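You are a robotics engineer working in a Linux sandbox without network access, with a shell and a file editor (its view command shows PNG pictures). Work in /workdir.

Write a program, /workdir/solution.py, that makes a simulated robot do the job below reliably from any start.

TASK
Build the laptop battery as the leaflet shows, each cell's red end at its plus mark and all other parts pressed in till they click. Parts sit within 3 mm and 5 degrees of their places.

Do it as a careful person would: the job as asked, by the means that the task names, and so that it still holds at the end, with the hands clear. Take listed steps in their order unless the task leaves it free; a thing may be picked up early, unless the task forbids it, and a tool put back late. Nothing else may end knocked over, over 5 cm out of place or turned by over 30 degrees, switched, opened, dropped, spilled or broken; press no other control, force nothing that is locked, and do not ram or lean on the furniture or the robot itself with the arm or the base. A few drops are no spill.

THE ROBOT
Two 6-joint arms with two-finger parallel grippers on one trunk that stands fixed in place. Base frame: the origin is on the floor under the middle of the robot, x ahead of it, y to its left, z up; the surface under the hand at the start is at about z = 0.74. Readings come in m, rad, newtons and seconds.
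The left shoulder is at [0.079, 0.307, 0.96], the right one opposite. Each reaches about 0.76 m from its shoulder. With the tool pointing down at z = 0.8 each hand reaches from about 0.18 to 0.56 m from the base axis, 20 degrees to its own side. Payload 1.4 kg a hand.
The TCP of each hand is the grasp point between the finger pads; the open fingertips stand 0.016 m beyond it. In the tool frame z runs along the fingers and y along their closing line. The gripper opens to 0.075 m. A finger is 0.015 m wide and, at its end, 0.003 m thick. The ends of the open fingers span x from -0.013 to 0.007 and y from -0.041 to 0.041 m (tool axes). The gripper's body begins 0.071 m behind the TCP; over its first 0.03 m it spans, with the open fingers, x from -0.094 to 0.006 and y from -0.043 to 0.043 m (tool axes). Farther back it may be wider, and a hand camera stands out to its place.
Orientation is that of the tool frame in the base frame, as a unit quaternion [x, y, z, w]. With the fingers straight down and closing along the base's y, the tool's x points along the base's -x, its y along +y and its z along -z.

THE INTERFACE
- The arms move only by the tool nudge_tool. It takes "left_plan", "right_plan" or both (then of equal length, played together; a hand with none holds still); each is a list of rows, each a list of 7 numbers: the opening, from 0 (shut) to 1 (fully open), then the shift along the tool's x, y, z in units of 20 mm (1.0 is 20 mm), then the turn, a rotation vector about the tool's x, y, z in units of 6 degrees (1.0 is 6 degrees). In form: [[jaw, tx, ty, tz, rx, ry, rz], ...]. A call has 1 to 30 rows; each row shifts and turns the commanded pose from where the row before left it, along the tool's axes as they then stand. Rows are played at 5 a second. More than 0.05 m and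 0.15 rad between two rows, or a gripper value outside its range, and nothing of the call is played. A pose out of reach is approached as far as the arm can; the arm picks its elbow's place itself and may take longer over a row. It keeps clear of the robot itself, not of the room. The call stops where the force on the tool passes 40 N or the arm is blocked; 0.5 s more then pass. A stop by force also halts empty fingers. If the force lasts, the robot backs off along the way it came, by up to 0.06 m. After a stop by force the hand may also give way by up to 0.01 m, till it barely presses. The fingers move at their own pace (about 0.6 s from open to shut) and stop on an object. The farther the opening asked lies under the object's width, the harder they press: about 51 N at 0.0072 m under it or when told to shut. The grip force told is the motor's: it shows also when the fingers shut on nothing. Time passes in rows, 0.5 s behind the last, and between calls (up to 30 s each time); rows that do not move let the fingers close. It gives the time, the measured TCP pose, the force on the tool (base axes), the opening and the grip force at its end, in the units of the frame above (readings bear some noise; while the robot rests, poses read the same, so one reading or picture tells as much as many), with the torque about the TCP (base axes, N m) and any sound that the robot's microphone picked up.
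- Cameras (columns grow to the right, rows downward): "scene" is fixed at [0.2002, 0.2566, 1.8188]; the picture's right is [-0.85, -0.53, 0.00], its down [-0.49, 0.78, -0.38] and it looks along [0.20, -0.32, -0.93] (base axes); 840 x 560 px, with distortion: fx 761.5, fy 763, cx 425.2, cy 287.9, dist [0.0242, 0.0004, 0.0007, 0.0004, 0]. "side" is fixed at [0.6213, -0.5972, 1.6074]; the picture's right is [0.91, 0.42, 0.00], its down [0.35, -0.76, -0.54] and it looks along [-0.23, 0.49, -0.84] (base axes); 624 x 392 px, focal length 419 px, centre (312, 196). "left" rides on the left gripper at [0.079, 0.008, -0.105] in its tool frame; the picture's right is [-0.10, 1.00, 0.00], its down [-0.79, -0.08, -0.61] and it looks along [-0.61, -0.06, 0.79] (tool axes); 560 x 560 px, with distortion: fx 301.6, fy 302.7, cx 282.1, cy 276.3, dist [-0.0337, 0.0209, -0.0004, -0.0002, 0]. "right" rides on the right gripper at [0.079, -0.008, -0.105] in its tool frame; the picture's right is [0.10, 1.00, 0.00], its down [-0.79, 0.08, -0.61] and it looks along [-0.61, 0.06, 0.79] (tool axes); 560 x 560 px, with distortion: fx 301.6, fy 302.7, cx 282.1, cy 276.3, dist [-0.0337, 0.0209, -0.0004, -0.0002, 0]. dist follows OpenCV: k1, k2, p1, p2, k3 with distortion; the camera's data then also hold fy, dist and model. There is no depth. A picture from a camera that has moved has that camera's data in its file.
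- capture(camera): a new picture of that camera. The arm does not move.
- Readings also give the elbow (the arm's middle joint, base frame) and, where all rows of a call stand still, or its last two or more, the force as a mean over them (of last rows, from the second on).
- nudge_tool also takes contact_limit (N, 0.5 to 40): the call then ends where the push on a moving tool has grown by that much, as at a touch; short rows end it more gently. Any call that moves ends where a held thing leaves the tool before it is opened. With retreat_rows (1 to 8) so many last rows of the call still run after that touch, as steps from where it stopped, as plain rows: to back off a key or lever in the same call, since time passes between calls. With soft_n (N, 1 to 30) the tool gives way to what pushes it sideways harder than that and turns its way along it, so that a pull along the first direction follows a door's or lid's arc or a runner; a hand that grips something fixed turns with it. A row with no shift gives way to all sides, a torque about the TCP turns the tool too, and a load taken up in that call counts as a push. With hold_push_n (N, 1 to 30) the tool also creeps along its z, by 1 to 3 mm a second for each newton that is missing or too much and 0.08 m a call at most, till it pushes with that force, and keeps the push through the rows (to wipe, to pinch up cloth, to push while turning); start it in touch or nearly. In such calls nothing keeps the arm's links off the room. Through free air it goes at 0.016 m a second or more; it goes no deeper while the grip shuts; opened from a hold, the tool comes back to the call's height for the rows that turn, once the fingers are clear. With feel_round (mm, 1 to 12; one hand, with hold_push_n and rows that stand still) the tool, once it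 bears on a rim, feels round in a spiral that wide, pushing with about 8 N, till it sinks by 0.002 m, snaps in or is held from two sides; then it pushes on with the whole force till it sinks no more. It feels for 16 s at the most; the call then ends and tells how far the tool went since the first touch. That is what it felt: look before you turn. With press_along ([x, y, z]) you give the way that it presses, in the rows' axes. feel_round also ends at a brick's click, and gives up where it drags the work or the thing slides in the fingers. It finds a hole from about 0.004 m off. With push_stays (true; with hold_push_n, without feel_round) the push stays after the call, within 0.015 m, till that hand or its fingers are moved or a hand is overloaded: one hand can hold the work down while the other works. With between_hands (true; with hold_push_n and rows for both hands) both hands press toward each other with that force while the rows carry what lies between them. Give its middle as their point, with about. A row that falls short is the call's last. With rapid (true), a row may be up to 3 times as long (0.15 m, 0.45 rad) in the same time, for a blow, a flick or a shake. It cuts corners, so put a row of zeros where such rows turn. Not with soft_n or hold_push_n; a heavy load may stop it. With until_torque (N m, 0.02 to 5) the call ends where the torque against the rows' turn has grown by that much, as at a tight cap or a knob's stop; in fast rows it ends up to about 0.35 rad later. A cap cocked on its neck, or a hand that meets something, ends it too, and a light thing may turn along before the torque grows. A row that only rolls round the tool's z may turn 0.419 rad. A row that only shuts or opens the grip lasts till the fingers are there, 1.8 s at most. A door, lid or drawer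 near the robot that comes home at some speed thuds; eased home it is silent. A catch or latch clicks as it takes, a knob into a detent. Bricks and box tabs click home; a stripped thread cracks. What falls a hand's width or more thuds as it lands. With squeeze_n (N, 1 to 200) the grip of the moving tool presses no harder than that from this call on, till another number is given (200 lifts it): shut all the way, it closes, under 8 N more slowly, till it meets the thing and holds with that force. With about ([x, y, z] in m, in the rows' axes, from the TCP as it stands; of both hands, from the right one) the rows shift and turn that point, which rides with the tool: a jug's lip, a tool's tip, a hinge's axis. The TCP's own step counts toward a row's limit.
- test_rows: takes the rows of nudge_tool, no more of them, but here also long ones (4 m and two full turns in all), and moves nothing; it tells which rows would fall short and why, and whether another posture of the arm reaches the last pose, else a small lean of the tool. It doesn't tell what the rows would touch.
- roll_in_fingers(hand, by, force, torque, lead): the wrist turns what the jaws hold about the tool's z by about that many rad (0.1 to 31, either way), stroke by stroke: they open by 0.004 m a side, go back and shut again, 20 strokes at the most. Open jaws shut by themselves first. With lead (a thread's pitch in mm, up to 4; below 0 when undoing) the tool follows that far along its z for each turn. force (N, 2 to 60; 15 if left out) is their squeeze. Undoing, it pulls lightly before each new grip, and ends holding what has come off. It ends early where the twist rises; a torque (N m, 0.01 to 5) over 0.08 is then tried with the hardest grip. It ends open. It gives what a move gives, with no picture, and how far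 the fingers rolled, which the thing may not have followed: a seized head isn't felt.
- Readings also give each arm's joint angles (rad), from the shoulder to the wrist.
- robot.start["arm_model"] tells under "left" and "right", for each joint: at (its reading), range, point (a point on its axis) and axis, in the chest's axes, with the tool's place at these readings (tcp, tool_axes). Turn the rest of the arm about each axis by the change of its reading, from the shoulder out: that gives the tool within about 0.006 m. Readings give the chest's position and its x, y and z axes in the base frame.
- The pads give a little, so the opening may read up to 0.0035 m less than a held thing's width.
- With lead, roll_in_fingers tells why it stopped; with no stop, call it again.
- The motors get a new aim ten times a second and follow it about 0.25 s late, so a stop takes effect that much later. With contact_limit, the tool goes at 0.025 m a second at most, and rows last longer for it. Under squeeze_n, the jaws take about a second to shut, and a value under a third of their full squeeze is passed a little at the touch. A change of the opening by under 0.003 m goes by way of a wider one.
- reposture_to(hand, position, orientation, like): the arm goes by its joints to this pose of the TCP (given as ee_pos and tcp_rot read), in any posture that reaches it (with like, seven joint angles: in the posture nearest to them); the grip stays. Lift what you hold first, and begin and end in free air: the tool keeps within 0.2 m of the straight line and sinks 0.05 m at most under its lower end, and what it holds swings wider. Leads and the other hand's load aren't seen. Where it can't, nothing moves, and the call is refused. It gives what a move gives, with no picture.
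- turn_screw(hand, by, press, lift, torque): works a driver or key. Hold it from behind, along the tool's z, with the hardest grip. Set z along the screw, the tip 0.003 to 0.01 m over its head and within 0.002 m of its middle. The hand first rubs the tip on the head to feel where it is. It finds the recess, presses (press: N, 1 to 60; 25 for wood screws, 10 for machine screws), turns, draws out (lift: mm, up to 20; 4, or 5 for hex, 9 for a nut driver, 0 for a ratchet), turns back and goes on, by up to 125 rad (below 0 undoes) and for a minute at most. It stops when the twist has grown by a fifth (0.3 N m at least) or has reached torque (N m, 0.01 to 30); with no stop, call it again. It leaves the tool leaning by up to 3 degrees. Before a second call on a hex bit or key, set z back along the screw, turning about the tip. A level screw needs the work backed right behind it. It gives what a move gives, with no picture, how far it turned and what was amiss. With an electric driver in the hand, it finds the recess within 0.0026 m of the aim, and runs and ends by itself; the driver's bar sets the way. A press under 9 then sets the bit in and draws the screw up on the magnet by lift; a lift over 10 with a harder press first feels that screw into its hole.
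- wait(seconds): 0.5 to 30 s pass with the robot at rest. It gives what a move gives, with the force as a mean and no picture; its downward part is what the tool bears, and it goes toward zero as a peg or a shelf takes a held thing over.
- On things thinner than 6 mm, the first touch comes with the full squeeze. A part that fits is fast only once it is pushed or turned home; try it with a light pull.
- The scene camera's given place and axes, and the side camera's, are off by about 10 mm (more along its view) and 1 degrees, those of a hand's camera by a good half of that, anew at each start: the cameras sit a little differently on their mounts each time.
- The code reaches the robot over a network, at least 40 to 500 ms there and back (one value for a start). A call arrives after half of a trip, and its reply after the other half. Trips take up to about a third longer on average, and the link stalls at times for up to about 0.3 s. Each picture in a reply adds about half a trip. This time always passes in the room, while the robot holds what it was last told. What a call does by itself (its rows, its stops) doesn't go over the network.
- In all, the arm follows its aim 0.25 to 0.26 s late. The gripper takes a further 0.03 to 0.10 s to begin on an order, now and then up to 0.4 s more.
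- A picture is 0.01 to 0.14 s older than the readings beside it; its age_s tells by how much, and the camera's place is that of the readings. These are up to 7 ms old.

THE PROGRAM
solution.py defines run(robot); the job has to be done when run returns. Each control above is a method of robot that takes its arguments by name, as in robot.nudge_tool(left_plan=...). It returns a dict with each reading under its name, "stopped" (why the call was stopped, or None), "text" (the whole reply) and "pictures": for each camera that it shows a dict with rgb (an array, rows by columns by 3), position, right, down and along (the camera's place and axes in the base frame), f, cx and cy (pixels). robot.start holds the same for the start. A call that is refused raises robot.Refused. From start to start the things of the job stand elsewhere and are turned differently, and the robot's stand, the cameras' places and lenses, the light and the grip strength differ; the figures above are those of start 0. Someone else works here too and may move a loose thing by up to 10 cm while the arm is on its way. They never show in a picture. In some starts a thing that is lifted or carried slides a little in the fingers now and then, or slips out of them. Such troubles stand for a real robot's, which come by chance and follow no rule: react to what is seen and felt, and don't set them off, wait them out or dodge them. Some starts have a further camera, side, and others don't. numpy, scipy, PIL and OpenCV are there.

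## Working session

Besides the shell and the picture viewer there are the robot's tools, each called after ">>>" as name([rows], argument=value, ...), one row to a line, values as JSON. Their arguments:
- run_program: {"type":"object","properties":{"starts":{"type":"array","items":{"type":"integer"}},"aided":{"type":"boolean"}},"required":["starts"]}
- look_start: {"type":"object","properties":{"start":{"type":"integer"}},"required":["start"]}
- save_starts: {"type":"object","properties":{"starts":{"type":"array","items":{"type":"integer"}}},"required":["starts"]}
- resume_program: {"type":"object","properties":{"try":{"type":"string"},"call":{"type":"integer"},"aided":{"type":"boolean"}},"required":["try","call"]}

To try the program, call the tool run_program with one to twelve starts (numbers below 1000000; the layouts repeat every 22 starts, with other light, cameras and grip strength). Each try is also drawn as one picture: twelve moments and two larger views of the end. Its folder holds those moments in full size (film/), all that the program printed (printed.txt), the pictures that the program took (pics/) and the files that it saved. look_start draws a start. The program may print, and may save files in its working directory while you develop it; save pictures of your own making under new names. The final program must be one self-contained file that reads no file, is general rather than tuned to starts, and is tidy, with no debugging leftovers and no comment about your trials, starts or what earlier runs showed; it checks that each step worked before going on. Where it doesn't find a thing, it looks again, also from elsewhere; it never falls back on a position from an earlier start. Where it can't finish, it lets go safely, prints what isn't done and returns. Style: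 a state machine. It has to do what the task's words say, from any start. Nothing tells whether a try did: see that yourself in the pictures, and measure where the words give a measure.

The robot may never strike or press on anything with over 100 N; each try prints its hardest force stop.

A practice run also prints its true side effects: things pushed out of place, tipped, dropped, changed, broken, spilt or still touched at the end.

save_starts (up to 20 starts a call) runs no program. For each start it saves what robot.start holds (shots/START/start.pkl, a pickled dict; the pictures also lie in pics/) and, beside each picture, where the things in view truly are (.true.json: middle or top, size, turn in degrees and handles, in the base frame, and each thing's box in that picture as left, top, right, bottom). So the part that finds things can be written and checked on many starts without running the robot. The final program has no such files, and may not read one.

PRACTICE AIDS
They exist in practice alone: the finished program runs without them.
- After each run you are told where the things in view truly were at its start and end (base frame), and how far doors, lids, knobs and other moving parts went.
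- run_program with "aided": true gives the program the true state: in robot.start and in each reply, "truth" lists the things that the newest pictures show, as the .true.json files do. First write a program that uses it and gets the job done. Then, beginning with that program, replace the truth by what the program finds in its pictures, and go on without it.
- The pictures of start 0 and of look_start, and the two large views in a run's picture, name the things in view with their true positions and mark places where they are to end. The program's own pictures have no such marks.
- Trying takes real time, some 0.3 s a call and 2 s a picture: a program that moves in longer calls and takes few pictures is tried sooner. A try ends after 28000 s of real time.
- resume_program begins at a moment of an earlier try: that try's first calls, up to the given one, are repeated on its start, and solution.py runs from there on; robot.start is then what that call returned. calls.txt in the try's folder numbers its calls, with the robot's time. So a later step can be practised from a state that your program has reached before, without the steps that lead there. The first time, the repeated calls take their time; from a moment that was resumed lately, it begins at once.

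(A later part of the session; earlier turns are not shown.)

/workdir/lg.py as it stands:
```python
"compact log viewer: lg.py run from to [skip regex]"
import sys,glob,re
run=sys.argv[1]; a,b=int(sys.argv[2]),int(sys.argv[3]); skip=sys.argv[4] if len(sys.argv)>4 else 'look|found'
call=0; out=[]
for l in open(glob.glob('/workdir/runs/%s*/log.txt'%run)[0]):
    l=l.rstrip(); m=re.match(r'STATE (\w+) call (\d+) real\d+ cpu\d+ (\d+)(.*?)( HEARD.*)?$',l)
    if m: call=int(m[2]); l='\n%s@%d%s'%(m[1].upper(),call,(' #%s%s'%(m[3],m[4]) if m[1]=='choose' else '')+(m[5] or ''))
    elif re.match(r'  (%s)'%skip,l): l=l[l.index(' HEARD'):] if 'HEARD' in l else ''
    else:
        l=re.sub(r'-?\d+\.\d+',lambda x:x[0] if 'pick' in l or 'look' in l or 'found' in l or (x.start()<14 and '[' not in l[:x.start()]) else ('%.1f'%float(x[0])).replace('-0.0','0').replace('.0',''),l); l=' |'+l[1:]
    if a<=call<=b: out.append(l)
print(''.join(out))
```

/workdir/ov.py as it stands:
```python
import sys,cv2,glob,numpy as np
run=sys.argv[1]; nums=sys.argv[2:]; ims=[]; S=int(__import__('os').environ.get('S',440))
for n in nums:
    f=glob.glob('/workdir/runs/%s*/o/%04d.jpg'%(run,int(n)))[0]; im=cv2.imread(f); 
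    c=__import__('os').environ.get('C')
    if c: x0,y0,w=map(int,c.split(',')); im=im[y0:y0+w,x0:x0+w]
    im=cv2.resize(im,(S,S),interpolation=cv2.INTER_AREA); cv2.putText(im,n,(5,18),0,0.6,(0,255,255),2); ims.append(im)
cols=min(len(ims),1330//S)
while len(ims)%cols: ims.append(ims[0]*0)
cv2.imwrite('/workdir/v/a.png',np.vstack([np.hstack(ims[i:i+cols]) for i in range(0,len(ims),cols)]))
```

>>> resume_program(try="031_start3", call=723, aided=true)

```text
start 3: the program ran to its end; ended at 1272 s after 86 calls; force stops 0; side effects: none; picture: runs/032_start3/film.png
truly, at the start (base frame, m): green cell middle [0.245, 0.287, 0.749], turned 41.0 degrees; green cell middle [0.32, 0.327, 0.751], turned 88.0 degrees; green cell middle [0.384, 0.275, 0.753], turned -90.0 degrees; green cell middle [0.426, 0.275, 0.753], turned -90.0 degrees; green cell middle [0.468, 0.275, 0.753], turned -90.0 degrees; green cell middle [0.579, 0.242, 0.749], turned 26.0 degrees; orange contact plate middle [0.461, 0.011, 0.749], turned 159.0 degrees; orange contact plate middle [0.345, 0.029, 0.749], turned 161.0 degrees; orange contact plate middle [0.614, 0.145, 0.749], turned 138.0 degrees; orange contact plate middle [0.426, -0.139, 0.749], turned -21.0 degrees; green protection board middle [0.367, -0.209, 0.748], turned 10.0 degrees; white connector block middle [0.31, -0.016, 0.749], turned 101.0 degrees; blue charge gauge middle [0.257, -0.23, 0.748], turned 24.0 degrees; yellow heat sensor middle [0.325, 0.168, 0.748], turned 85.0 degrees; black battery lid middle [0.53, 0.071, 0.749], turned -86.0 degrees; red locking tab middle [0.25, -0.05, 0.748], turned -7.0 degrees
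truly, at the end (base frame, m): white connector block middle [0.431, 0.043, 0.758], turned 90.0 degrees; blue charge gauge middle [0.431, -0.003, 0.758], turned 90.0 degrees; black battery lid middle [0.41, 0.049, 0.765], turned -90.0 degrees; red locking tab middle [0.409, -0.076, 0.757], turned -90.0 degrees; grey rubber foot middle [0.404, 0.141, 0.776], turned 89.0 degrees; red locking tab middle [0.41, 0.175, 0.757], turned -91.0 degrees; grey rubber foot middle [0.403, -0.043, 0.776], turned 90.0 degrees; green memory pack middle [0.285, 0.415, 0.749], turned 0.0 degrees; green tube cap middle [0.262, -0.415, 0.748], turned 180.0 degrees; red puffer middle [0.335, -0.362, 0.785], turned -90.0 degrees; orange brush cap middle [0.335, -0.425, 0.756], turned 180.0 degrees; blue bottle cap middle [0.262, -0.355, 0.754], turned 180.0 degrees; orange lens brush middle [0.405, -0.41, 0.779], turned -90.0 degrees; green swab tube middle [0.405, -0.35, 0.776], turned -90.0 degrees; brown flat box left front ear middle [0.29, 0.556, 0.741], turned to -0.0 degrees (shut 90.0, open 0.0); white jar cap middle [0.263, -0.288, 0.747], turned 180.0 degrees
truly, parts that move: brown flat box left front ear turns from 90 (shut) to 0 (open) degrees: -0 at the start, -0 to -0 on the way, -0 at the end; brown flat box left side turns from 90 (shut) to 0 (open) degrees: 0 at the start, 0 to 0 on the way, 0 at the end; brown flat box right front ear turns from 90 (shut) to 0 (open) degrees: -0 at the start, -0 to -0 on the way, -0 at the end
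The battery is built.
fitted 19 calls 809 real 88
```

```bash
cd /workdir; python lg.py 032 0 2000 | head -50 | cut -c1-400
```

```text
CHOOSE@723 #18 grey pad | pick right 63.9 STAGED [0.673 -0.169 0.744] yaw 151 tilt 48 toolyaw 0 open 36.0 w 11.2 along 0
APPROACH@723 | locate 0.858 [-0.6 -1.9 -0.9 0 0.2 0.9] | share 0.944
GRIP@727 | locate 0.9 [-0.5 -0.4 0.2 -0.5 0.8 0.5] | share 0.972 | gripped 0.0099 [-0.8 -1 -0.1 -0.2 -0.1 -0.1] | hold 0.884 [5.2 -0.3 0 0 0 0] [1, 6]
SET_DOWN@734 | astray 61.5 1.1 1.4 | hold 0.976 [0.3 -0.1 0 0 0 0] [6, 6] | lowered [0.9 -0.4 0.2 0 -0.2 0.2] F [0.9 0 2.1] | opened
CHOOSE@744 #18 grey pad | pick left 2.13e-15 direct [0.311 0.048 0.744] yaw 149 tilt 0 toolyaw -31 open 23.2 w 11.2 along -0
APPROACH@744 | locate 0.757 [-0.3 0.2 0.4 0.7 0.3 0.3] | share 0.943
GRIP@747 | locate 0.642 [-0.5 0.2 -0.6 1.5 0.8 -0.3] | share 0.989 | gripped 0.0099 [1.6 1.1 2.1 0 0.1 0.4] | hold 0.25 [-0.5 0 0 0 0 0] [31, 31]
SET_DOWN@755 | hold 0.2 [-0.6 -0.1 0 0 0 0] [31, 31] | lowered [0.1 -0.9 -1.4 0.1 -0.1 -0.5] F [0.4 0 3] | opened
CHOOSE@763 #18 grey pad | pick left 2.56e-07 direct [0.312 0.049 0.744] yaw 149 tilt 0 toolyaw -31 open 23.2 w 11.2 along 0
APPROACH@763 | locate 0.747 [0.3 -0.2 0.2 0.1 0.2 -1.2] | share 0.966
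GRIP@766 | locate 0.689 [-0.6 0.4 -0.7 1.3 0.6 -0.7] | share 0.977 | gripped 0.0101 [0.4 0.1 1.7 0 0.1 0.1] | hold 0.175 [-0.8 0 0 0 0 0] [32, 32]
SET_DOWN@775 | hold 0.475 [-0.6 0.3 0 0 0 0] [45, 42] | lowered [0.3 -0.8 0.2 0.1 0 -0.2] F [-2.7 3.1 2.3] | opened
CHOOSE@783 #18 grey pad | pick left 2.13e-15 direct [0.312 0.048 0.744] yaw 89 tilt 0 toolyaw -91 open 23.2 w 11.2 along -0
APPROACH@783 | locate 0.932 [-1.6 -0.4 0.6 0 0.3 -1.9] | share 0.971
GRIP@786 | locate 0.858 [0 0.1 -0.2 0.9 0.9 0.7] | share 0.934 | gripped 0.0101 [-0.3 -0.3 1.4 0 -0.1 0.3] | hold 0.6 [-0.3 0.4 0 0 0 -0.1] [40, 47]
CARRY@795 | hold 0.8 [-0.5 -0.2 0 0 0 0] [57, 51]
INSERT@798 | hold 0.826 [-0.5 0.2 0 0 0 0] [85, 84] | settled [-0.3 -0.7 5.3 0.1 0.2 -0.4] F [-0.5 0.3 -0.9] | lowered [0.8 -0.1 1.8 0.1 0 -0.4] F [0.6 1 -1.4] HEARD snap
RELEASE@805 | opened
CHECK@807 | inspect 0.955 [1 -0.2 2.6 0 1.2 -0.5]
TICK_OFF@808
CHOOSE@808 #19
FINISH@808
```

```bash
cd /workdir; ls runs/032_start3/o; C=280,330,240 S=330 python ov.py 032 734 755 775 795; cat src/c_track.py | sed -n 95,204p
```

```text
0727.jpg
0729.jpg
0734.jpg
0740.jpg
0747.jpg
0749.jpg
0755.jpg
0759.jpg
0766.jpg
0768.jpg
0775.jpg
0779.jpg
0786.jpg
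0788.jpg
0795.jpg
0798.jpg
0800.jpg
0808.jpg
        level = np.maximum(T[2, axis] * np.where(facing, 1, -1), 0)
        if shape.round:
            normal = unit((eye + t[:, None] * rays[k]) * [0, 1, 1] + 1e-9)
            level = np.where(axis == 1, np.sqrt(np.maximum(normal @ T[2, :3], 0)), level)
            facing |= axis == 1
        depth[k], face[k] = t, number * 1000 + solid * 6 + axis * 2 + facing
        colour[k] = shape.colours[solid] * (SIDE_SHADE + level[:, None] * (1 - SIDE_SHADE))
    return depth, face, colour


PROFILE = np.arange(-2.75, 2.8, 0.5)


def edge_matches(view, moving, others, reach, learn, most=700):
    """Match the colour profiles across the visible model edges with the picture.

    Gives the edge points, their normals in the picture, and each one's candidate shifts and their merits."""
    bodies = moving + others
    points, ways = [], []
    for shape, T in moving:
        P, W = shape.edges(apply(inv(T), view.T[:3, 3]))
        points.append(apply(T, P))
        ways.append(W @ T[:3, :3].T)
    points, ways = np.vstack(points), np.vstack(ways)
    C = apply(inv(view.T), points)
    uv = view.pixels(C)
    k = np.nonzero((C[:, 2] > 0.03) & view.clear(uv))[0]
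    k = k[np.random.default_rng(0).permutation(len(k))[:5 * most]]
    k = k[cast(view, bodies, C[k] / C[k, 2:])[0] > C[k, 2] - 0.4 * MM]
    along = view.project(points[k] + 1e-4 * ways[k]) - uv[k]
    along /= np.maximum(np.linalg.norm(along, axis=1, keepdims=True), 1e-9)
    k, along = k[:most], along[:most]
    if len(k) < 6:
        return None
    points, uv, normal = points[k], uv[k], np.c_[-along[:, 1], along[:, 0]]
    spots = uv[:, None] + PROFILE[:, None] * normal[:, None]
    _, face, colour = cast(view, bodies, view.sights(spots.reshape(-1, 2)))
    face, colour = face.reshape(len(k), -1), np.sqrt(colour.reshape(len(k), -1, 3) + 4)

    steps = int(2 * reach) + 1
    offsets = np.arange(-steps - 5.5, steps + 6) * 0.5
    seen = 0
    for side in (-1, 0, 1):
        at = (uv[:, None] + side * along[:, None] + offsets[:, None] * normal[:, None]).astype(np.float32)
        seen = seen + cv2.remap(view.tone, at[..., 0], at[..., 1], cv2.INTER_LINEAR,
                                borderMode=cv2.BORDER_REPLICATE) / 3
    here = seen[:, steps:steps + len(PROFILE)]
    if learn:
        padded = np.pad(face, ((0, 0), (2, 2)), mode="edge")
        core = (padded[:, :-4] == face) & (padded[:, 4:] == face) & (padded[:, 3:-1] == face)
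        for f in np.unique(face[core]):
            if f >= 0 and (core & (face == f)).sum() >= 6:
                colour[face == f] = np.median(here[core & (face == f)], 0)
    behind = np.where((PROFILE < 0)[None, :, None], seen[:, None, 0], seen[:, None, -1])
    if learn:
        behind = np.where((PROFILE < 0)[None, :, None], here[:, None, 0], here[:, None, -1])
    colour = np.where((face < 0)[..., None], behind, colour)
    model = (colour + 0.5 * (np.r_["1", colour[:, :1], colour[:, :-1]] + np.r_["1", colour[:, 1:], colour[:, -1:]])) / 2
    model -= model.mean(1, keepdims=True)
    energy = (model ** 2).sum((1, 2))
    real = (energy > 1.5) & (abs(colour[:, 5] - colour[:, 6]).sum(1) > 0.4)
    if real.sum() < 6:
        return None
    windows = np.lib.stride_tricks.sliding_window_view(seen[real], len(PROFILE), axis=1)
    windows = windows - windows.mean(3, keepdims=True)
    product = np.einsum("nsck,nkc->ns", windows, model[real])
    energy = energy[real, None]
    match = product / np.sqrt(energy * ((windows ** 2).sum((2, 3)) + 0.6 + 0.04 * energy))
    a, b, c = product[:, :-2], product[:, 1:-1], product[:, 2:]
    shift = 0.5 * (np.arange(1 - steps, steps) + np.clip(0.5 * (a - c) / np.minimum(a - 2 * b + c, -1e-6), -1, 1))
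    merit = np.where((b > a) & (b >= c), np.clip((match[:, 1:-1] - 0.45) / 0.45, 0, 1) ** 2, 0)
    best = np.argsort(-merit, 1)[:, :4]
    return points[real], normal[real], np.take_along_axis(shift, best, 1), np.take_along_axis(merit, best, 1)


def fit_motion(view, moving, others, frame, spread, reaches, gain=1.0):
    """The rigid motion of the moving bodies that lays their edges on the picture's.

    spread is its prior covariance (shift, turn) in the axes of frame. Gives the motion, the share of
    edge points that match, and the information matrix of the picture alone."""
    x, prior = np.zeros(6), np.linalg.inv(spread)
    share, information, back = 0.0, np.zeros((6, 6)), inv(frame)
    for turn, reach in enumerate(reaches):
        M = frame @ twist(x) @ back
        found = edge_matches(view, [(s, M @ T) for s, T in moving], others, reach, turn > 0 and reach < 4)
        if found is None:
            return M, 0.0, np.zeros((6, 6))
        points, normal, shift, merit = found
        local, uv = apply(inv(M @ frame), points), view.project(points)
        J = np.stack([((view.project(apply(frame @ twist(x + 1e-5 * e), local)) - uv) * normal).sum(1) / 1e-5
                      for e in np.eye(6)], 1)
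        expected = np.zeros(len(J))
        if reach >= 4:
            grid = np.mgrid[-reach:reach + 0.1, -reach:reach + 0.1].reshape(2, -1)
            table = np.arange(-1.5 * reach, 1.5 * reach + 0.6, 0.5)
            votes = (merit[..., None] * np.exp(-0.5 * ((shift[..., None] - table) / (0.8 + reach / 8)) ** 2)).max(1)
            index = np.round((normal @ grid - table[0]) * 2).astype(int)
            score = np.take_along_axis(votes, index, 1).sum(0) * (1 - 0.08 * (grid ** 2).sum(0) / reach ** 2)
            expected = normal @ grid[:, score.argmax()]
        for width in np.geomspace(max(reach / 3, 0.9), 0.6, 8):
            weight = merit * np.exp(-0.5 * ((shift - expected[:, None]) / width) ** 2)
            weight /= weight.sum(1, keepdims=True) + 0.15
            total = weight.sum(1)
            scale = gain / max(width, 0.8) ** 2
            information = scale * (J * total[:, None]).T @ J
            step = np.linalg.solve(information + prior, scale * J.T @ (weight * shift).sum(1) - prior @ x)
            expected = J @ step
        x += step
        share = ((merit > 0.25) & (abs(shift - expected[:, None]) < 1.0)).any(1).sum() / max(len(merit), 40)
    return frame @ twist(x) @ back, share, information
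```

View /workdir/v/a.png

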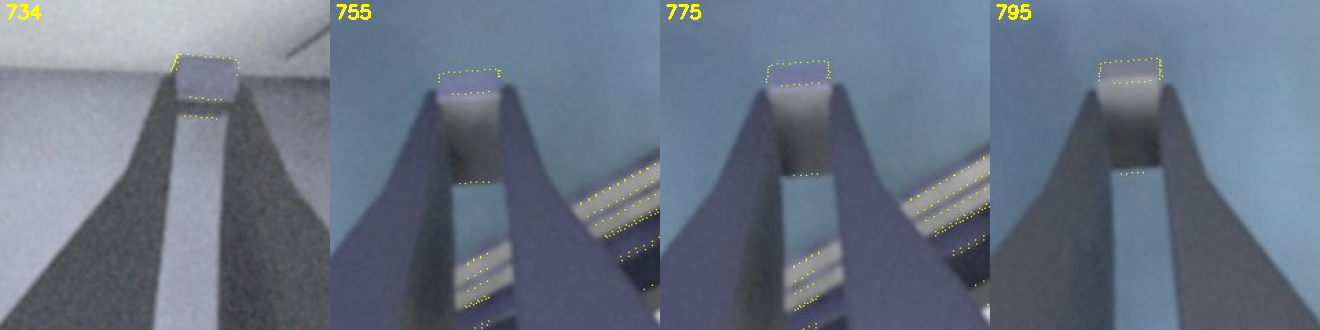

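>>> run_program(starts=[0,1,2,4,5,6], aided=true)

```text
start 0: the program ran to its end; ended at 1300 s after 865 calls; force stops 0; side effects: none; picture: runs/033_start0/film.png
truly, at the start (base frame, m): green cell middle [0.304, 0.064, 0.749], turned 171.0 degrees; green cell middle [0.314, -0.044, 0.749], turned -85.0 degrees; green cell middle [0.434, 0.125, 0.753], turned -90.0 degrees; green cell middle [0.476, 0.125, 0.753], turned -90.0 degrees; green cell middle [0.518, 0.125, 0.753], turned -90.0 degrees; green cell middle [0.683, 0.191, 0.749], turned 89.0 degrees; orange contact plate middle [0.373, -0.202, 0.749], turned 42.0 degrees; orange contact plate middle [0.392, -0.037, 0.749], turned 162.0 degrees; orange contact plate middle [0.542, -0.192, 0.749], turned 68.0 degrees; orange contact plate middle [0.317, -0.175, 0.749], turned 106.0 degrees; green protection board middle [0.506, -0.289, 0.748], turned 63.0 degrees; white connector block middle [0.528, -0.008, 0.749], turned -97.0 degrees; blue charge gauge middle [0.392, -0.277, 0.748], turned -4.0 degrees; yellow heat sensor middle [0.507, 0.188, 0.748], turned -55.0 degrees; black battery lid middle [0.594, -0.05, 0.749], turned -87.0 degrees; red locking tab middle [0.287, -0.219, 0.748], turned 129.0 degrees
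truly, at the end (base frame, m): green cell middle [0.443, -0.173, 0.758], turned -90.0 degrees; green cell middle [0.466, -0.171, 0.758], turned -90.0 degrees; green cell middle [0.466, -0.1, 0.758], turned -90.0 degrees; green cell middle [0.443, -0.1, 0.758], turned -90.0 degrees; green cell middle [0.465, -0.029, 0.758], turned -90.0 degrees; green cell middle [0.444, -0.029, 0.758], turned -90.0 degrees; orange contact plate middle [0.455, -0.136, 0.758], turned -90.0 degrees; orange contact plate middle [0.454, -0.064, 0.758], turned 90.0 degrees; orange contact plate middle [0.454, 0.007, 0.758], turned 89.0 degrees; orange contact plate middle [0.455, -0.207, 0.758], turned 90.0 degrees; green protection board middle [0.481, -0.036, 0.757], turned 91.0 degrees; white connector block middle [0.481, -0.106, 0.758], turned 90.0 degrees; blue charge gauge middle [0.481, -0.152, 0.758], turned -90.0 degrees; yellow heat sensor middle [0.481, -0.19, 0.758], turned -90.0 degrees; black battery lid middle [0.459, -0.1, 0.765], turned -90.0 degrees; red locking tab middle [0.46, -0.226, 0.757], turned 90.0 degrees
The battery is built.
fitted 19 calls 865 real 1123

start 1: the program ran to its end; ended at 1376 s after 745 calls; force stops 0; side effects: none; picture: runs/033_start1/film.png
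truly, at the start (base frame, m): green cell middle [0.25, 0.07, 0.749], turned -178.0 degrees; green cell middle [0.268, 0.245, 0.749], turned -125.0 degrees; green cell middle [0.331, 0.218, 0.752], turned -84.0 degrees; green cell middle [0.376, 0.175, 0.753], turned -90.0 degrees; green cell middle [0.418, 0.175, 0.753], turned -90.0 degrees; green cell middle [0.531, 0.207, 0.749], turned -29.0 degrees; orange contact plate middle [0.536, -0.22, 0.749], turned 80.0 degrees; orange contact plate middle [0.336, -0.25, 0.749], turned 94.0 degrees; orange contact plate middle [0.284, -0.215, 0.749], turned 114.0 degrees; orange contact plate middle [0.417, -0.335, 0.749], turned -51.0 degrees; green protection board middle [0.202, -0.145, 0.748], turned 53.0 degrees; white connector block middle [0.357, -0.295, 0.749], turned -8.0 degrees; blue charge gauge middle [0.276, 0.032, 0.748], turned 155.0 degrees; yellow heat sensor middle [0.293, -0.172, 0.748], turned -6.0 degrees; black battery lid middle [0.519, -0.016, 0.749], turned -84.0 degrees; red locking tab middle [0.283, -0.277, 0.748], turned -39.0 degrees
truly, at the end (base frame, m): green cell middle [0.366, -0.122, 0.758], turned -90.0 degrees; green cell middle [0.365, 0.021, 0.758], turned -90.0 degrees; green cell middle [0.344, -0.121, 0.758], turned -90.0 degrees; green cell middle [0.344, -0.05, 0.758], turned -90.0 degrees; green cell middle [0.365, -0.05, 0.758], turned -91.0 degrees; green cell middle [0.343, 0.021, 0.758], turned -90.0 degrees; orange contact plate middle [0.355, 0.058, 0.758], turned 89.0 degrees; orange contact plate middle [0.355, -0.014, 0.758], turned 90.0 degrees; orange contact plate middle [0.355, -0.085, 0.758], turned 90.0 degrees; green protection board middle [0.381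, 0.014, 0.757], turned 90.0 degrees; white connector block middle [0.381, -0.056, 0.758], turned 90.0 degrees; blue charge gauge middle [0.381, -0.102, 0.758], turned 90.0 degrees; yellow heat sensor middle [0.381, -0.14, 0.758], turned 90.0 degrees; black battery lid middle [0.36, -0.05, 0.765], turned -90.0 degrees; red locking tab middle [0.36, -0.175, 0.757], turned -90.0 degrees; grey rubber foot middle [0.354, 0.042, 0.776], turned 90.0 degrees
The battery is built.
fitted 19 calls 745 real 1099

start 2: the program ran to its end; ended at 1222 s after 788 calls; force stops 0; side effects: none; picture: runs/033_start2/film.png
truly, at the start (base frame, m): green cell middle [0.251, 0.184, 0.749], turned -176.0 degrees; green cell middle [0.298, 0.257, 0.753], turned -75.0 degrees; green cell middle [0.364, 0.33, 0.749], turned 180.0 degrees; green cell middle [0.428, 0.185, 0.753], turned 119.0 degrees; green cell middle [0.544, 0.179, 0.749], turned 174.0 degrees; green cell middle [0.613, 0.24, 0.749], turned 138.0 degrees; orange contact plate middle [0.539, -0.177, 0.753], turned -76.0 degrees; orange contact plate middle [0.416, -0.23, 0.749], turned 74.0 degrees; orange contact plate middle [0.31, -0.042, 0.749], turned -10.0 degrees; orange contact plate middle [0.338, -0.144, 0.749], turned 159.0 degrees; green protection board middle [0.3, 0.106, 0.748], turned -47.0 degrees; white connector block middle [0.257, -0.063, 0.749], turned 170.0 degrees; blue charge gauge middle [0.242, 0.081, 0.748], turned 101.0 degrees; yellow heat sensor middle [0.382, 0.157, 0.748], turned 158.0 degrees; black battery lid middle [0.57, 0.021, 0.749], turned -89.0 degrees; red locking tab middle [0.261, -0.117, 0.748], turned 97.0 degrees
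truly, at the end (base frame, m): green cell middle [0.415, -0.072, 0.758], turned -90.0 degrees; green cell middle [0.393, -0.072, 0.758], turned -90.0 degrees; green cell middle [0.393, 0.072, 0.758], turned -90.0 degrees; green cell middle [0.415, 0.001, 0.758], turned -90.0 degrees; green cell middle [0.393, 0.001, 0.758], turned -90.0 degrees; green cell middle [0.415, 0.071, 0.758], turned -90.0 degrees; orange contact plate middle [0.404, 0.108, 0.758], turned 91.0 degrees; orange contact plate middle [0.404, 0.036, 0.758], turned 89.0 degrees; orange contact plate middle [0.404, -0.035, 0.758], turned -91.0 degrees; orange contact plate middle [0.404, -0.107, 0.758], turned 90.0 degrees; green protection board middle [0.431, 0.064, 0.757], turned -90.0 degrees; white connector block middle [0.431, -0.006, 0.758], turned 89.0 degrees; blue charge gauge middle [0.431, -0.052, 0.758], turned 90.0 degrees; yellow heat sensor middle [0.431, -0.09, 0.758], turned 90.0 degrees; black battery lid middle [0.41, 0.0, 0.765], turned -90.0 degrees; red locking tab middle [0.41, 0.126, 0.757], turned 90.0 degrees
The battery is built.
fitted 19 calls 788 real 1020

start 4: the program ran to its end; ended at 1250 s after 786 calls; force stops 0; side effects: none; picture: runs/033_start4/film.png
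truly, at the start (base frame, m): green cell middle [0.293, 0.191, 0.749], turned 108.0 degrees; green cell middle [0.298, 0.079, 0.749], turned 76.0 degrees; green cell middle [0.434, 0.15, 0.753], turned -90.0 degrees; green cell middle [0.469, 0.133, 0.753], turned 90.0 degrees; green cell middle [0.518, 0.175, 0.753], turned -90.0 degrees; green cell middle [0.668, 0.162, 0.749], turned 47.0 degrees; orange contact plate middle [0.312, -0.085, 0.749], turned 68.0 degrees; orange contact plate middle [0.3, -0.214, 0.749], turned 70.0 degrees; orange contact plate middle [0.488, -0.322, 0.749], turned -128.0 degrees; orange contact plate middle [0.41, -0.258, 0.749], turned -97.0 degrees; green protection board middle [0.39, -0.011, 0.748], turned -99.0 degrees; white connector block middle [0.35, 0.082, 0.749], turned 112.0 degrees; blue charge gauge middle [0.356, 0.029, 0.748], turned 61.0 degrees; yellow heat sensor middle [0.368, -0.163, 0.748], turned -6.0 degrees; black battery lid middle [0.601, -0.013, 0.749], turned -88.0 degrees; red locking tab middle [0.289, -0.046, 0.748], turned 88.0 degrees
truly, at the end (base frame, m): green cell middle [0.466, 0.02, 0.758], turned -90.0 degrees; green cell middle [0.466, -0.122, 0.758], turned -90.0 degrees; green cell middle [0.444, -0.121, 0.758], turned -90.0 degrees; green cell middle [0.444, -0.05, 0.758], turned -90.0 degrees; green cell middle [0.466, -0.051, 0.758], turned -90.0 degrees; green cell middle [0.443, 0.021, 0.758], turned -90.0 degrees; orange contact plate middle [0.454, -0.014, 0.758], turned 90.0 degrees; orange contact plate middle [0.455, -0.157, 0.758], turned 89.0 degrees; orange contact plate middle [0.454, 0.057, 0.758], turned -89.0 degrees; orange contact plate middle [0.454, -0.086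, 0.758], turned -90.0 degrees; green protection board middle [0.481, 0.014, 0.757], turned -90.0 degrees; white connector block middle [0.481, -0.056, 0.758], turned 90.0 degrees; blue charge gauge middle [0.481, -0.102, 0.758], turned 90.0 degrees; yellow heat sensor middle [0.481, -0.14, 0.758], turned -90.0 degrees; black battery lid middle [0.459, -0.05, 0.765], turned -90.0 degrees; red locking tab middle [0.46, -0.176, 0.757], turned -90.0 degrees
The battery is built.
fitted 19 calls 786 real 1041

start 5: the program ran to its end; ended at 1597 s after 893 calls; force stops 0; side effects: none; picture: runs/033_start5/film.png
truly, at the start (base frame, m): green cell middle [0.374, 0.241, 0.749], turned 39.0 degrees; green cell middle [0.442, 0.175, 0.753], turned -90.0 degrees; green cell middle [0.484, 0.175, 0.753], turned -90.0 degrees; green cell middle [0.526, 0.175, 0.753], turned -90.0 degrees; green cell middle [0.592, 0.144, 0.753], turned -123.0 degrees; green cell middle [0.695, 0.224, 0.749], turned 2.0 degrees; orange contact plate middle [0.551, -0.25, 0.749], turned -176.0 degrees; orange contact plate middle [0.559, -0.303, 0.749], turned -101.0 degrees; orange contact plate middle [0.36, -0.265, 0.749], turned 178.0 degrees; orange contact plate middle [0.695, -0.187, 0.749], turned 179.0 degrees; green protection board middle [0.472, -0.3, 0.748], turned 60.0 degrees; white connector block middle [0.416, -0.014, 0.749], turned 71.0 degrees; blue charge gauge middle [0.715, -0.287, 0.748], turned -21.0 degrees; yellow heat sensor middle [0.325, -0.141, 0.748], turned 105.0 degrees; black battery lid middle [0.63, -0.015, 0.749], turned -90.0 degrees; red locking tab middle [0.572, -0.103, 0.748], turned 152.0 degrees
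truly, at the end (base frame, m): green cell middle [0.494, -0.122, 0.758], turned -90.0 degrees; green cell middle [0.516, -0.122, 0.758], turned -90.0 degrees; green cell middle [0.494, -0.05, 0.758], turned -90.0 degrees; green cell middle [0.516, -0.05, 0.758], turned -90.0 degrees; green cell middle [0.517, 0.021, 0.758], turned -90.0 degrees; green cell middle [0.494, 0.022, 0.758], turned -90.0 degrees; orange contact plate middle [0.505, -0.157, 0.758], turned 90.0 degrees; orange contact plate middle [0.505, -0.014, 0.758], turned -91.0 degrees; orange contact plate middle [0.505, -0.085, 0.758], turned 89.0 degrees; orange contact plate middle [0.505, 0.058, 0.758], turned -90.0 degrees; green protection board middle [0.532, 0.014, 0.757], turned -90.0 degrees; white connector block middle [0.532, -0.056, 0.758], turned -90.0 degrees; blue charge gauge middle [0.532, -0.102, 0.758], turned -91.0 degrees; yellow heat sensor middle [0.532, -0.14, 0.758], turned 90.0 degrees; black battery lid middle [0.51, -0.05, 0.765], turned -90.0 degrees; red locking tab middle [0.51, 0.076, 0.757], turned 90.0 degrees
The battery is built.
fitted 19 calls 893 real 1301

start 6: the program ran to its end; ended at 815 s after 441 calls; force stops 0; side effects: none; picture: runs/033_start6/film.png
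truly, at the start (base frame, m): green cell middle [0.241, 0.244, 0.749], turned -143.0 degrees; green cell middle [0.289, 0.158, 0.749], turned -112.0 degrees; green cell middle [0.384, 0.275, 0.753], turned -90.0 degrees; green cell middle [0.426, 0.275, 0.753], turned -90.0 degrees; green cell middle [0.468, 0.275, 0.753], turned -90.0 degrees; green cell middle [0.51, 0.275, 0.753], turned -90.0 degrees; orange contact plate middle [0.287, -0.212, 0.749], turned 173.0 degrees; orange contact plate middle [0.335, -0.179, 0.749], turned -73.0 degrees; orange contact plate middle [0.624, -0.155, 0.749], turned 152.0 degrees; orange contact plate middle [0.464, -0.238, 0.749], turned -114.0 degrees; green protection board middle [0.313, -0.002, 0.748], turned -89.0 degrees; white connector block middle [0.492, -0.054, 0.749], turned -30.0 degrees; blue charge gauge middle [0.349, -0.124, 0.748], turned -35.0 degrees; yellow heat sensor middle [0.305, 0.062, 0.748], turned 23.0 degrees; black battery lid middle [0.568, 0.107, 0.749], turned -71.0 degrees; red locking tab middle [0.394, -0.158, 0.748], turned 75.0 degrees
truly, at the end (base frame, m): green cell middle [0.241, 0.244, 0.749], turned -143.0 degrees; green cell middle [0.264, 0.137, 0.749], turned -120.0 degrees; green cell middle [0.384, 0.275, 0.753], turned -90.0 degrees; green cell middle [0.426, 0.275, 0.753], turned -90.0 degrees; green cell middle [0.468, 0.275, 0.753], turned -90.0 degrees; green cell middle [0.51, 0.275, 0.753], turned -90.0 degrees; orange contact plate middle [0.405, 0.014, 0.758], turned 90.0 degrees; orange contact plate middle [0.405, -0.058, 0.758], turned -90.0 degrees; orange contact plate middle [0.239, 0.072, 0.742], turned -150.0 degrees; orange contact plate middle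 [0.407, 0.102, 0.76], turned 13.0 degrees; green protection board middle [0.313, -0.002, 0.748], turned -89.0 degrees; white connector block middle [0.492, -0.054, 0.749], turned -30.0 degrees; blue charge gauge middle [0.349, -0.124, 0.748], turned -35.0 degrees; yellow heat sensor middle [0.314, 0.052, 0.743], turned 14.0 degrees; black battery lid middle [0.568, 0.107, 0.749], turned -71.0 degrees; red locking tab middle [0.394, -0.158, 0.748], turned 75.0 degrees
A part was heard to pop loose, but none clicked when pressed again.
Giving up: the contact plate would not go in.
Not done: contact plate, protection board, connector block, charge gauge, heat sensor, cell, cell, cell, cell, cell, cell, lid, locking tab, locking tab, grey pad, grey pad
fitted 3 calls 441 real 707
```

```bash
cd /workdir; tail -9 /tmp/mem.log; awk '/Mem/{if($3>m)m=$3}END{print m}' /tmp/mem.log; pkill -f "free -m"; python lg.py 033_start6 60 230 | cut -c1-520
```

```text
01:43:45
Mem:            3984         300        3756          13         103        3683
0.00 0.08 0.52 2/127 7184
01:45:45
Mem:            3984         300        3756          13         102        3683
0.04 0.07 0.46 2/126 7189
01:47:45
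Mem:            3984         303        3754          13         100        3681
0.00 0.04 0.40 1/125 7194
1919

CHOOSE@88 #0 contact plate | pick right 0 direct [0.317 -0.206 0.749] yaw 16 tilt 0 toolyaw 16 open 17.0 w 5.0 along 0
APPROACH@88 | locate 0.902 [0.8 0.1 -0.3 0.8 -0.2 0.2] | share 0.995
GRIP@91 | locate 0.82 [0.7 0.4 -1.1 0.5 -0.1 0] | share 1 | gripped 0.0033 [1 0.4 1.9 -0.2 0.1 0] | hold 1 [0.1 -0.1 0 0 0 0.2] [41, 40]
CARRY@98 | hold 1 [-0.3 -0.1 0 0 0 0.1] [43, 43]
INSERT@100 | hold 1 [0 0 0 0 0 0.1] [43, 42] | settled [0.1 0.3 11 0 0 0.1] F [-0.5 0.6 0.4] | lowered [1.1 0.7 3.8 0.1 -0.1 0.1] F [-0.1 -0.4 0.8] | lowered [-0.3 -0.1 1.7 -0.1 0.1 0] F [0.4 0.3 2]
RELEASE@105 | opened
CHECK@107 | inspect 0.601 [-0.7 0 1.2 0.8 -0.5 -0.4]
PRESS@108 | tap 6 [0.3 0.8 -0.7] HEARD snap | tapped
TICK_OFF@114
CHOOSE@114 #1 contact plate | pick right 1.42 direct [0.269 -0.237 0.749] yaw 82 tilt 0 toolyaw 82 open 17.0 w 5.0 along 0
APPROACH@114 | locate 0.918 [0.7 -1 -0.2 0.8 -0.2 0.7] | share 1
GRIP@116 | locate 0.723 [0.6 -0.3 -1.2 0.8 -0.2 -0.2] | share 0.935 | gripped 0.0037 [0.7 1.3 0.6 -0.1 0.1 0] | hold 0.948 [0 0 0 0 0 0.1] [35, 35]
CARRY@123 | hold 0.975 [-0.4 -0.1 0 0 0 0.1] [41, 41]
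INSERT@127 | hold 1 [0 0 0 0 0 0.1] [42, 42] | settled [-0.4 0.6 9.4 0.1 0 0] F [0.4 0.3 -0.6] | lowered [0.1 -0.6 3.6 -0.1 -0.1 0] F [-2 -1.5 0.8] | lowered [1 1 1.8 -0.1 0 0] F [-3 -0.8 0.7]
RELEASE@135 | opened HEARD snap
CHECK@137 | inspect 0.59 [-0.9 0 1.1 0 0 0.5]
TICK_OFF@138
CHOOSE@138 #2 contact plate | pick right 14.2 direct [0.445 -0.267 0.749] yaw 155 tilt 19 toolyaw -27 open 17.0 w 5.0 along 0
APPROACH@138 | locate 0.855 [0.4 1 -0.8 0.8 0.3 -0.5] | share 1
GRIP@141 | locate 0.764 [-1.8 -0.2 -1.6 0.2 0.7 0.2] | share 1 | gripped 0.0033 [-4.1 2.1 0.8 -0.3 -0.7 0.2] | hold 0.8 [2.5 0.1 0 0.1 0 0.6] [2, 24]
SET_DOWN@149 | hold 0.965 [-0.4 0 0 0 0 0.3] [20, 22] | lowered [0.9 -0.5 0.4 0.1 -0.3 0] F [1.4 -0.4 6.4] | opened
CHOOSE@157 #2 contact plate | pick left 0 direct [0.251 -0.018 0.749] yaw -61 tilt 0 toolyaw -61 open 17.0 w 5.0 along -0
APPROACH@157 | locate 0.898 [-0.8 1.5 0.1 0 -0.3 -0.5] | share 1
GRIP@161 | locate 0.67 [0.1 0.1 -0.4 -0.3 0 -0.1] | share 0.982 | gripped 0.0033 [0.7 -0.5 2.1 -0.1 -0.1 -0.1] | hold 1 [0.9 -0.1 0 0 0 -0.3] [46, 46]
CARRY@169 | hold 1 [-0.1 0.1 0 0 0 -0.1] [46, 46]
INSERT@173 | hold 1 [-0.1 0 0 0 0 0] [46, 46] | settled [-0.7 0.1 9.4 -0.1 0.3 0] F [-1.3 0.3 0.2] | lowered [0.3 -0.1 3.2 -0.2 0.1 0] F [-0.2 0.1 0.6] | lowered [0 0.3 1.8 0.1 0 0] F [-1 0.4 0.4]
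RELEASE@181 | opened
CHECK@183 | inspect 0.586 [-0.5 -0.3 1.3 -0.6 -0.1 -0.2]
PRESS@184 | tap 6 [2.3 -1.5 -0.8] HEARD snap | tapped
TICK_OFF@190
CHOOSE@190 #3 contact plate | pick right 39.6 direct [0.605 -0.189 0.749] yaw 61 tilt 30 toolyaw 53 open 19.2 w 5.0 along 0
APPROACH@190 | locate 0.588 [2.2 -0.1 -2.2 -1.8 0.1 -0.2] | share 0.767
GRIP@193 | locate 0.445 [5.5 -1.6 -2.6 -0.3 -0.1 0] | share 0.613 | gripped 0.0033 [-1.5 -2.3 2 0.6 -0.4 -0.1] | hold 0.798 [6.2 0.2 0 0 0 0.4] [1, 8]
SET_DOWN@201 | hold 1 [0.1 0.1 0 0 0 0.5] [8, 8] | lowered [1.6 -2.4 1.1 -0.7 -0.3 0.1] F [-0.7 -1.1 1.4] | opened
CHOOSE@209 #3 contact plate | pick left 2.56e-07 direct [0.253 0.025 0.749] yaw 119 tilt 0 toolyaw -61 open 17.0 w 5.0 along -0
APPROACH@209 | locate 0.306 [6.4 -1.9 0 0.3 0 -1.5] | share 0.879
GRIP@213 | locate 0.161 [1.1 -0.4 0 1.1 0 0.2] | share 0.776 | gripped 0 [0.9 -0.1 1.1 -0.1 0.1 0]
SEARCH@221
CHOOSE@225 #3 contact plate | pick left 11.1 direct [0.241 0.021 0.749] yaw 118 tilt 0 toolyaw -62 open 17.0 w 5.0 along -0
APPROACH@225 | locate 0.312 [4.2 -13.3 0.5 -0.4 0.1 -0.4] | share 0.848
GRIP@227 | locate 0.246 [0.3 -0.7 -1.9 0.9 0.1 0.3] | share 0.735 | gripped 0 [1 0.6 0.4 0 0.3 -0.1]
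```

```bash
cd /workdir; python lg.py 033_start6 228 500 | cut -c1-420; ls runs/033_start6/o | tr '\n' ' '; grep -n "pic19[0-9]\|pic2[01][0-9]" runs/033_start6/log.txt | cut -c1-200
```

```text
SEARCH@235
CHOOSE@239 #3 contact plate | pick left 74 STAGED [0.247 0.024 0.742] yaw 118 tilt 42 toolyaw 23 open 54.3 w 40.0 along 0
APPROACH@239 | locate 0.834 [-0.6 0.3 0 0.3 0.1 -0.1] | share 1
GRIP@242 | locate 0.77 [-0.1 0.7 -0.1 0 0 -0.1] | share 0.996 | astray 29.9 3.1 1.5 | astray 29.8 3.1 1.5 | JOLT Jolt('the arm does not get to its goal')
RECOVER@250
CHOOSE@251 #3 contact plate | pick left 96.2 STAGED [0.247 0.024 0.742] yaw 118 tilt 42 toolyaw 28 open 52.0 w 40.0 along -0
APPROACH@251 | locate 0.835 [0.2 1 0.7 0.4 -0.1 -0.1] | share 1
GRIP@254 | astray 22.2 2.1 1.5 | astray 22.1 2.2 1.5 | JOLT Jolt('the arm does not get to its goal')
RECOVER@258
CHOOSE@259 #3 contact plate | pick left 120 STAGED [0.247 0.024 0.742] yaw 118 tilt 42 toolyaw 23 open 54.3 w 40.0 along 0
APPROACH@259 | locate 0.831 [0.2 1.1 0.1 0.4 0 0] | share 1
GRIP@262 | locate 0.767 [-0.1 1.2 0 0.1 0 -0.1] | share 0.996 | astray 30.6 3.1 1.5 | astray 30.3 3.4 1.5 | JOLT Jolt('the arm does not get to its goal')
RECOVER@270
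CHOOSE@271 #3 contact plate | pick left 138 STAGED [0.247 0.024 0.742] yaw 118 tilt 36 toolyaw 36 open 54.3 w 40.0 along -0
APPROACH@271 | locate 0.559 [-0.3 0.6 0.6 -0.3 0 -0.4] | share 0.989
GRIP@273 | locate 0.344 [0 0.5 -0.1 -1 -0.1 -0.3] | share 0.989 | gripped 0 [0.6 -7.4 -2.1 1.8 -0.2 0.9]
SEARCH@283 HEARD pop
CHOOSE@287 #3 contact plate
MEND@287 | again contact plate 35.5 | tap 6 [3.2 0.5 -4.3] | tap 11 [2.3 0.7 -10.5] | tapped | again contact plate -35.5 | tap 6 [0.1 0.1 -0.5] | tap 11 [0.1 0.2 -1] | tapped | again contact plate -106 | tap 6 [-0.8 0.4 -0.4] | tap 11 [-0.7 0.3 -2] | tapped | again contact plate 35.5 | tap 9 [-3.9 1.8 -7.7] | tap 16 [-6.9 3.4 -10.8] | tapped | again contact plate -35.5 | tap 9 [-0.5 -0.5 -1.1] | tap 16 [-0.6 0 -1.6] 
CHOOSE@342 #3 contact plate | pick left 122 STAGED [0.226 0.045 0.742] yaw 119 tilt 42 toolyaw 37 open 54.3 w 40.0 along -0
APPROACH@342 | locate 0.794 [0.4 0.9 1 0.1 0 -0.2] | share 1
GRIP@346 | locate 0.638 [-0.1 0.8 -0.1 0.1 -0.1 -0.4] | share 0.996 | gripped 0.0004 [11.2 0.1 -2.4 0 1.6 -1.7]
SEARCH@357
CHOOSE@361 #3 contact plate | pick left 19.8 direct [0.232 0.048 0.749] yaw 119 tilt 24 toolyaw -61 open 17.0 w 5.0 along -0
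APPROACH@361 | locate 0.119 [14.9 -1.1 -0.6 2.3 -0.1 0]
SEARCH@363
CHOOSE@367 #3 contact plate | pick left 20 direct [0.220 0.042 0.749] yaw 119 tilt 0 toolyaw -61 open 17.0 w 5.0 along -0
APPROACH@367 | locate 0.381 [4.4 -13.1 0.7 0.6 -0.5 0.4] | share 0.793
GRIP@369 | locate 0.181 [-2.9 -0.8 -1.8 0.8 -0.1 0] | share 0.74 | gripped 0 [1.3 0 2.2 -0.1 0 0]
SEARCH@376
CHOOSE@380 #3 contact plate | pick left 21.9 direct [0.232 0.049 0.749] yaw 119 tilt 30 toolyaw -61 open 17.0 w 5.0 along 0
APPROACH@380 | locate 0.125 [17.5 -0.6 -0.9 2.5 -0.3 0]
SEARCH@382
CHOOSE@386 #3 contact plate | pick left 26.7 direct [0.220 0.042 0.749] yaw 119 tilt 24 toolyaw -63 open 17.0 w 5.0 along 0
APPROACH@386 | locate 0.11 [14.2 -14.6 -0.4 2.2 -0.1 -0.3]
SEARCH@388
CHOOSE@392 #3 contact plate | pick left 21.9 direct [0.232 0.048 0.749] yaw 119 tilt 30 toolyaw -61 open 17.0 w 5.0 along 0
APPROACH@392 | locate 0.0806 [17.1 -0.8 -0.6 2.6 -0.1 0.2]
SEARCH@394
CHOOSE@398 #3 contact plate | pick left 26.6 direct [0.220 0.042 0.749] yaw 119 tilt 30 toolyaw -64 open 17.0 w 5.0 along 0
APPROACH@398 | locate 0.092 [16 -14.7 -0.6 2.5 -0.1 0.3]
SEARCH@400
CHOOSE@404 #3 contact plate | pick left 21.9 direct [0.233 0.048 0.749] yaw 119 tilt 30 toolyaw -61 open 17.0 w 5.0 along 0
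APPROACH@404 | locate 0.115 [16.5 -0.4 -0.7 2.3 -0.1 0.4]
SEARCH@406
CHOOSE@410 #3 contact plate | pick left 27.2 direct [0.220 0.042 0.749] yaw 120 tilt 24 toolyaw -62 open 17.0 w 5.0 along 0
APPROACH@410 | locate 0.155 [12.7 -14.9 -0.6 1.8 -0.7 -0.9]
SEARCH@412
CHOOSE@416 #3 contact plate | pick left 21.9 direct [0.233 0.048 0.749] yaw 118 tilt 30 toolyaw -62 open 17.0 w 5.0 along 0
APPROACH@416 | locate 0.126 [15.9 -0.4 -0.7 2.9 -0.1 0.5]
SEARCH@418
CHOOSE@422 #3 contact plate | pick left 26.7 direct [0.220 0.041 0.749] yaw 119 tilt 24 toolyaw -63 open 17.0 w 5.0 along 0
APPROACH@422 | locate 0.208 [12.9 -14.9 -0.7 1.8 -1 -0.4]
SEARCH@424
CHOOSE@428 #3 contact plate | pick left 21.9 direct [0.233 0.048 0.749] yaw 119 tilt 30 toolyaw -61 open 17.0 w 5.0 along 0
APPROACH@428 | locate 0.143 [16.4 -0.5 -0.6 2.2 -0.1 0.2]
SEARCH@430
CHOOSE@434 #3 contact plate | pick left 27.2 direct [0.220 0.042 0.749] yaw 120 tilt 24 toolyaw -62 open 17.0 w 5.0 along 0
APPROACH@434 | locate 0.11 [13.3 -14.8 -0.4 1.5 -0.1 -0.7]
SEARCH@436
CHOOSE@440 #3 contact plate
ABANDON@440
0091.jpg 0093.jpg 0098.jpg 0100.jpg 0102.jpg 0108.jpg 0116.jpg 0118.jpg 0123.jpg 0127.jpg 0129.jpg 0138.jpg 0141.jpg 0143.jpg 0149.jpg 0153.jpg 0161.jpg 0163.jpg 0169.jpg 0173.jpg 0175.jpg 0184.jpg 0193.jpg 0195.jpg 0201.jpg 0205.jpg 0213.jpg 0215.jpg 0227.jpg 0229.jpg 0242.jpg 0244.jpg 0254.jpg 0262.jpg 0264.jpg 0273.jpg 0275.jpg 0346.jpg 0348.jpg 0363.jpg 0369.jpg 0371.jpg 0382.jpg 0388.jpg 0394.jpg 0400.jpg 0406.jpg 0412.jpg 0418.jpg 0424.jpg 0430.jpg 0436.jpg 125:  look 0 1 [0.464 -0.010 0.164] pic193
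129:  look 0 0 [0.464 -0.009 0.164] pic195
133:  look 0 0 [0.464 -0.009 0.164] pic201 ([0.627, -0.154, 0.78], 144.0, 5)
136:  look 0.734 0.94 [0.588 0.441 0.110] pic205 ([0.265, 0.051, 0.778], -150.0, 2)
143:  look 0.793 0.997 [0.413 0.240 0.096] pic213 ([0.261, 0.051, 0.742], 29.0, 90)
147:  look 0.786 0.997 [0.282 0.178 0.082] pic215 ([0.261, 0.051, 0.742], 29.0, 90)
```

```bash
cd /workdir; C=200,200,400 S=330 python ov.py 033_start6 193 195 201 205 213 215 227 229 2>&1 | tail -1
```

```text
(no output)
```

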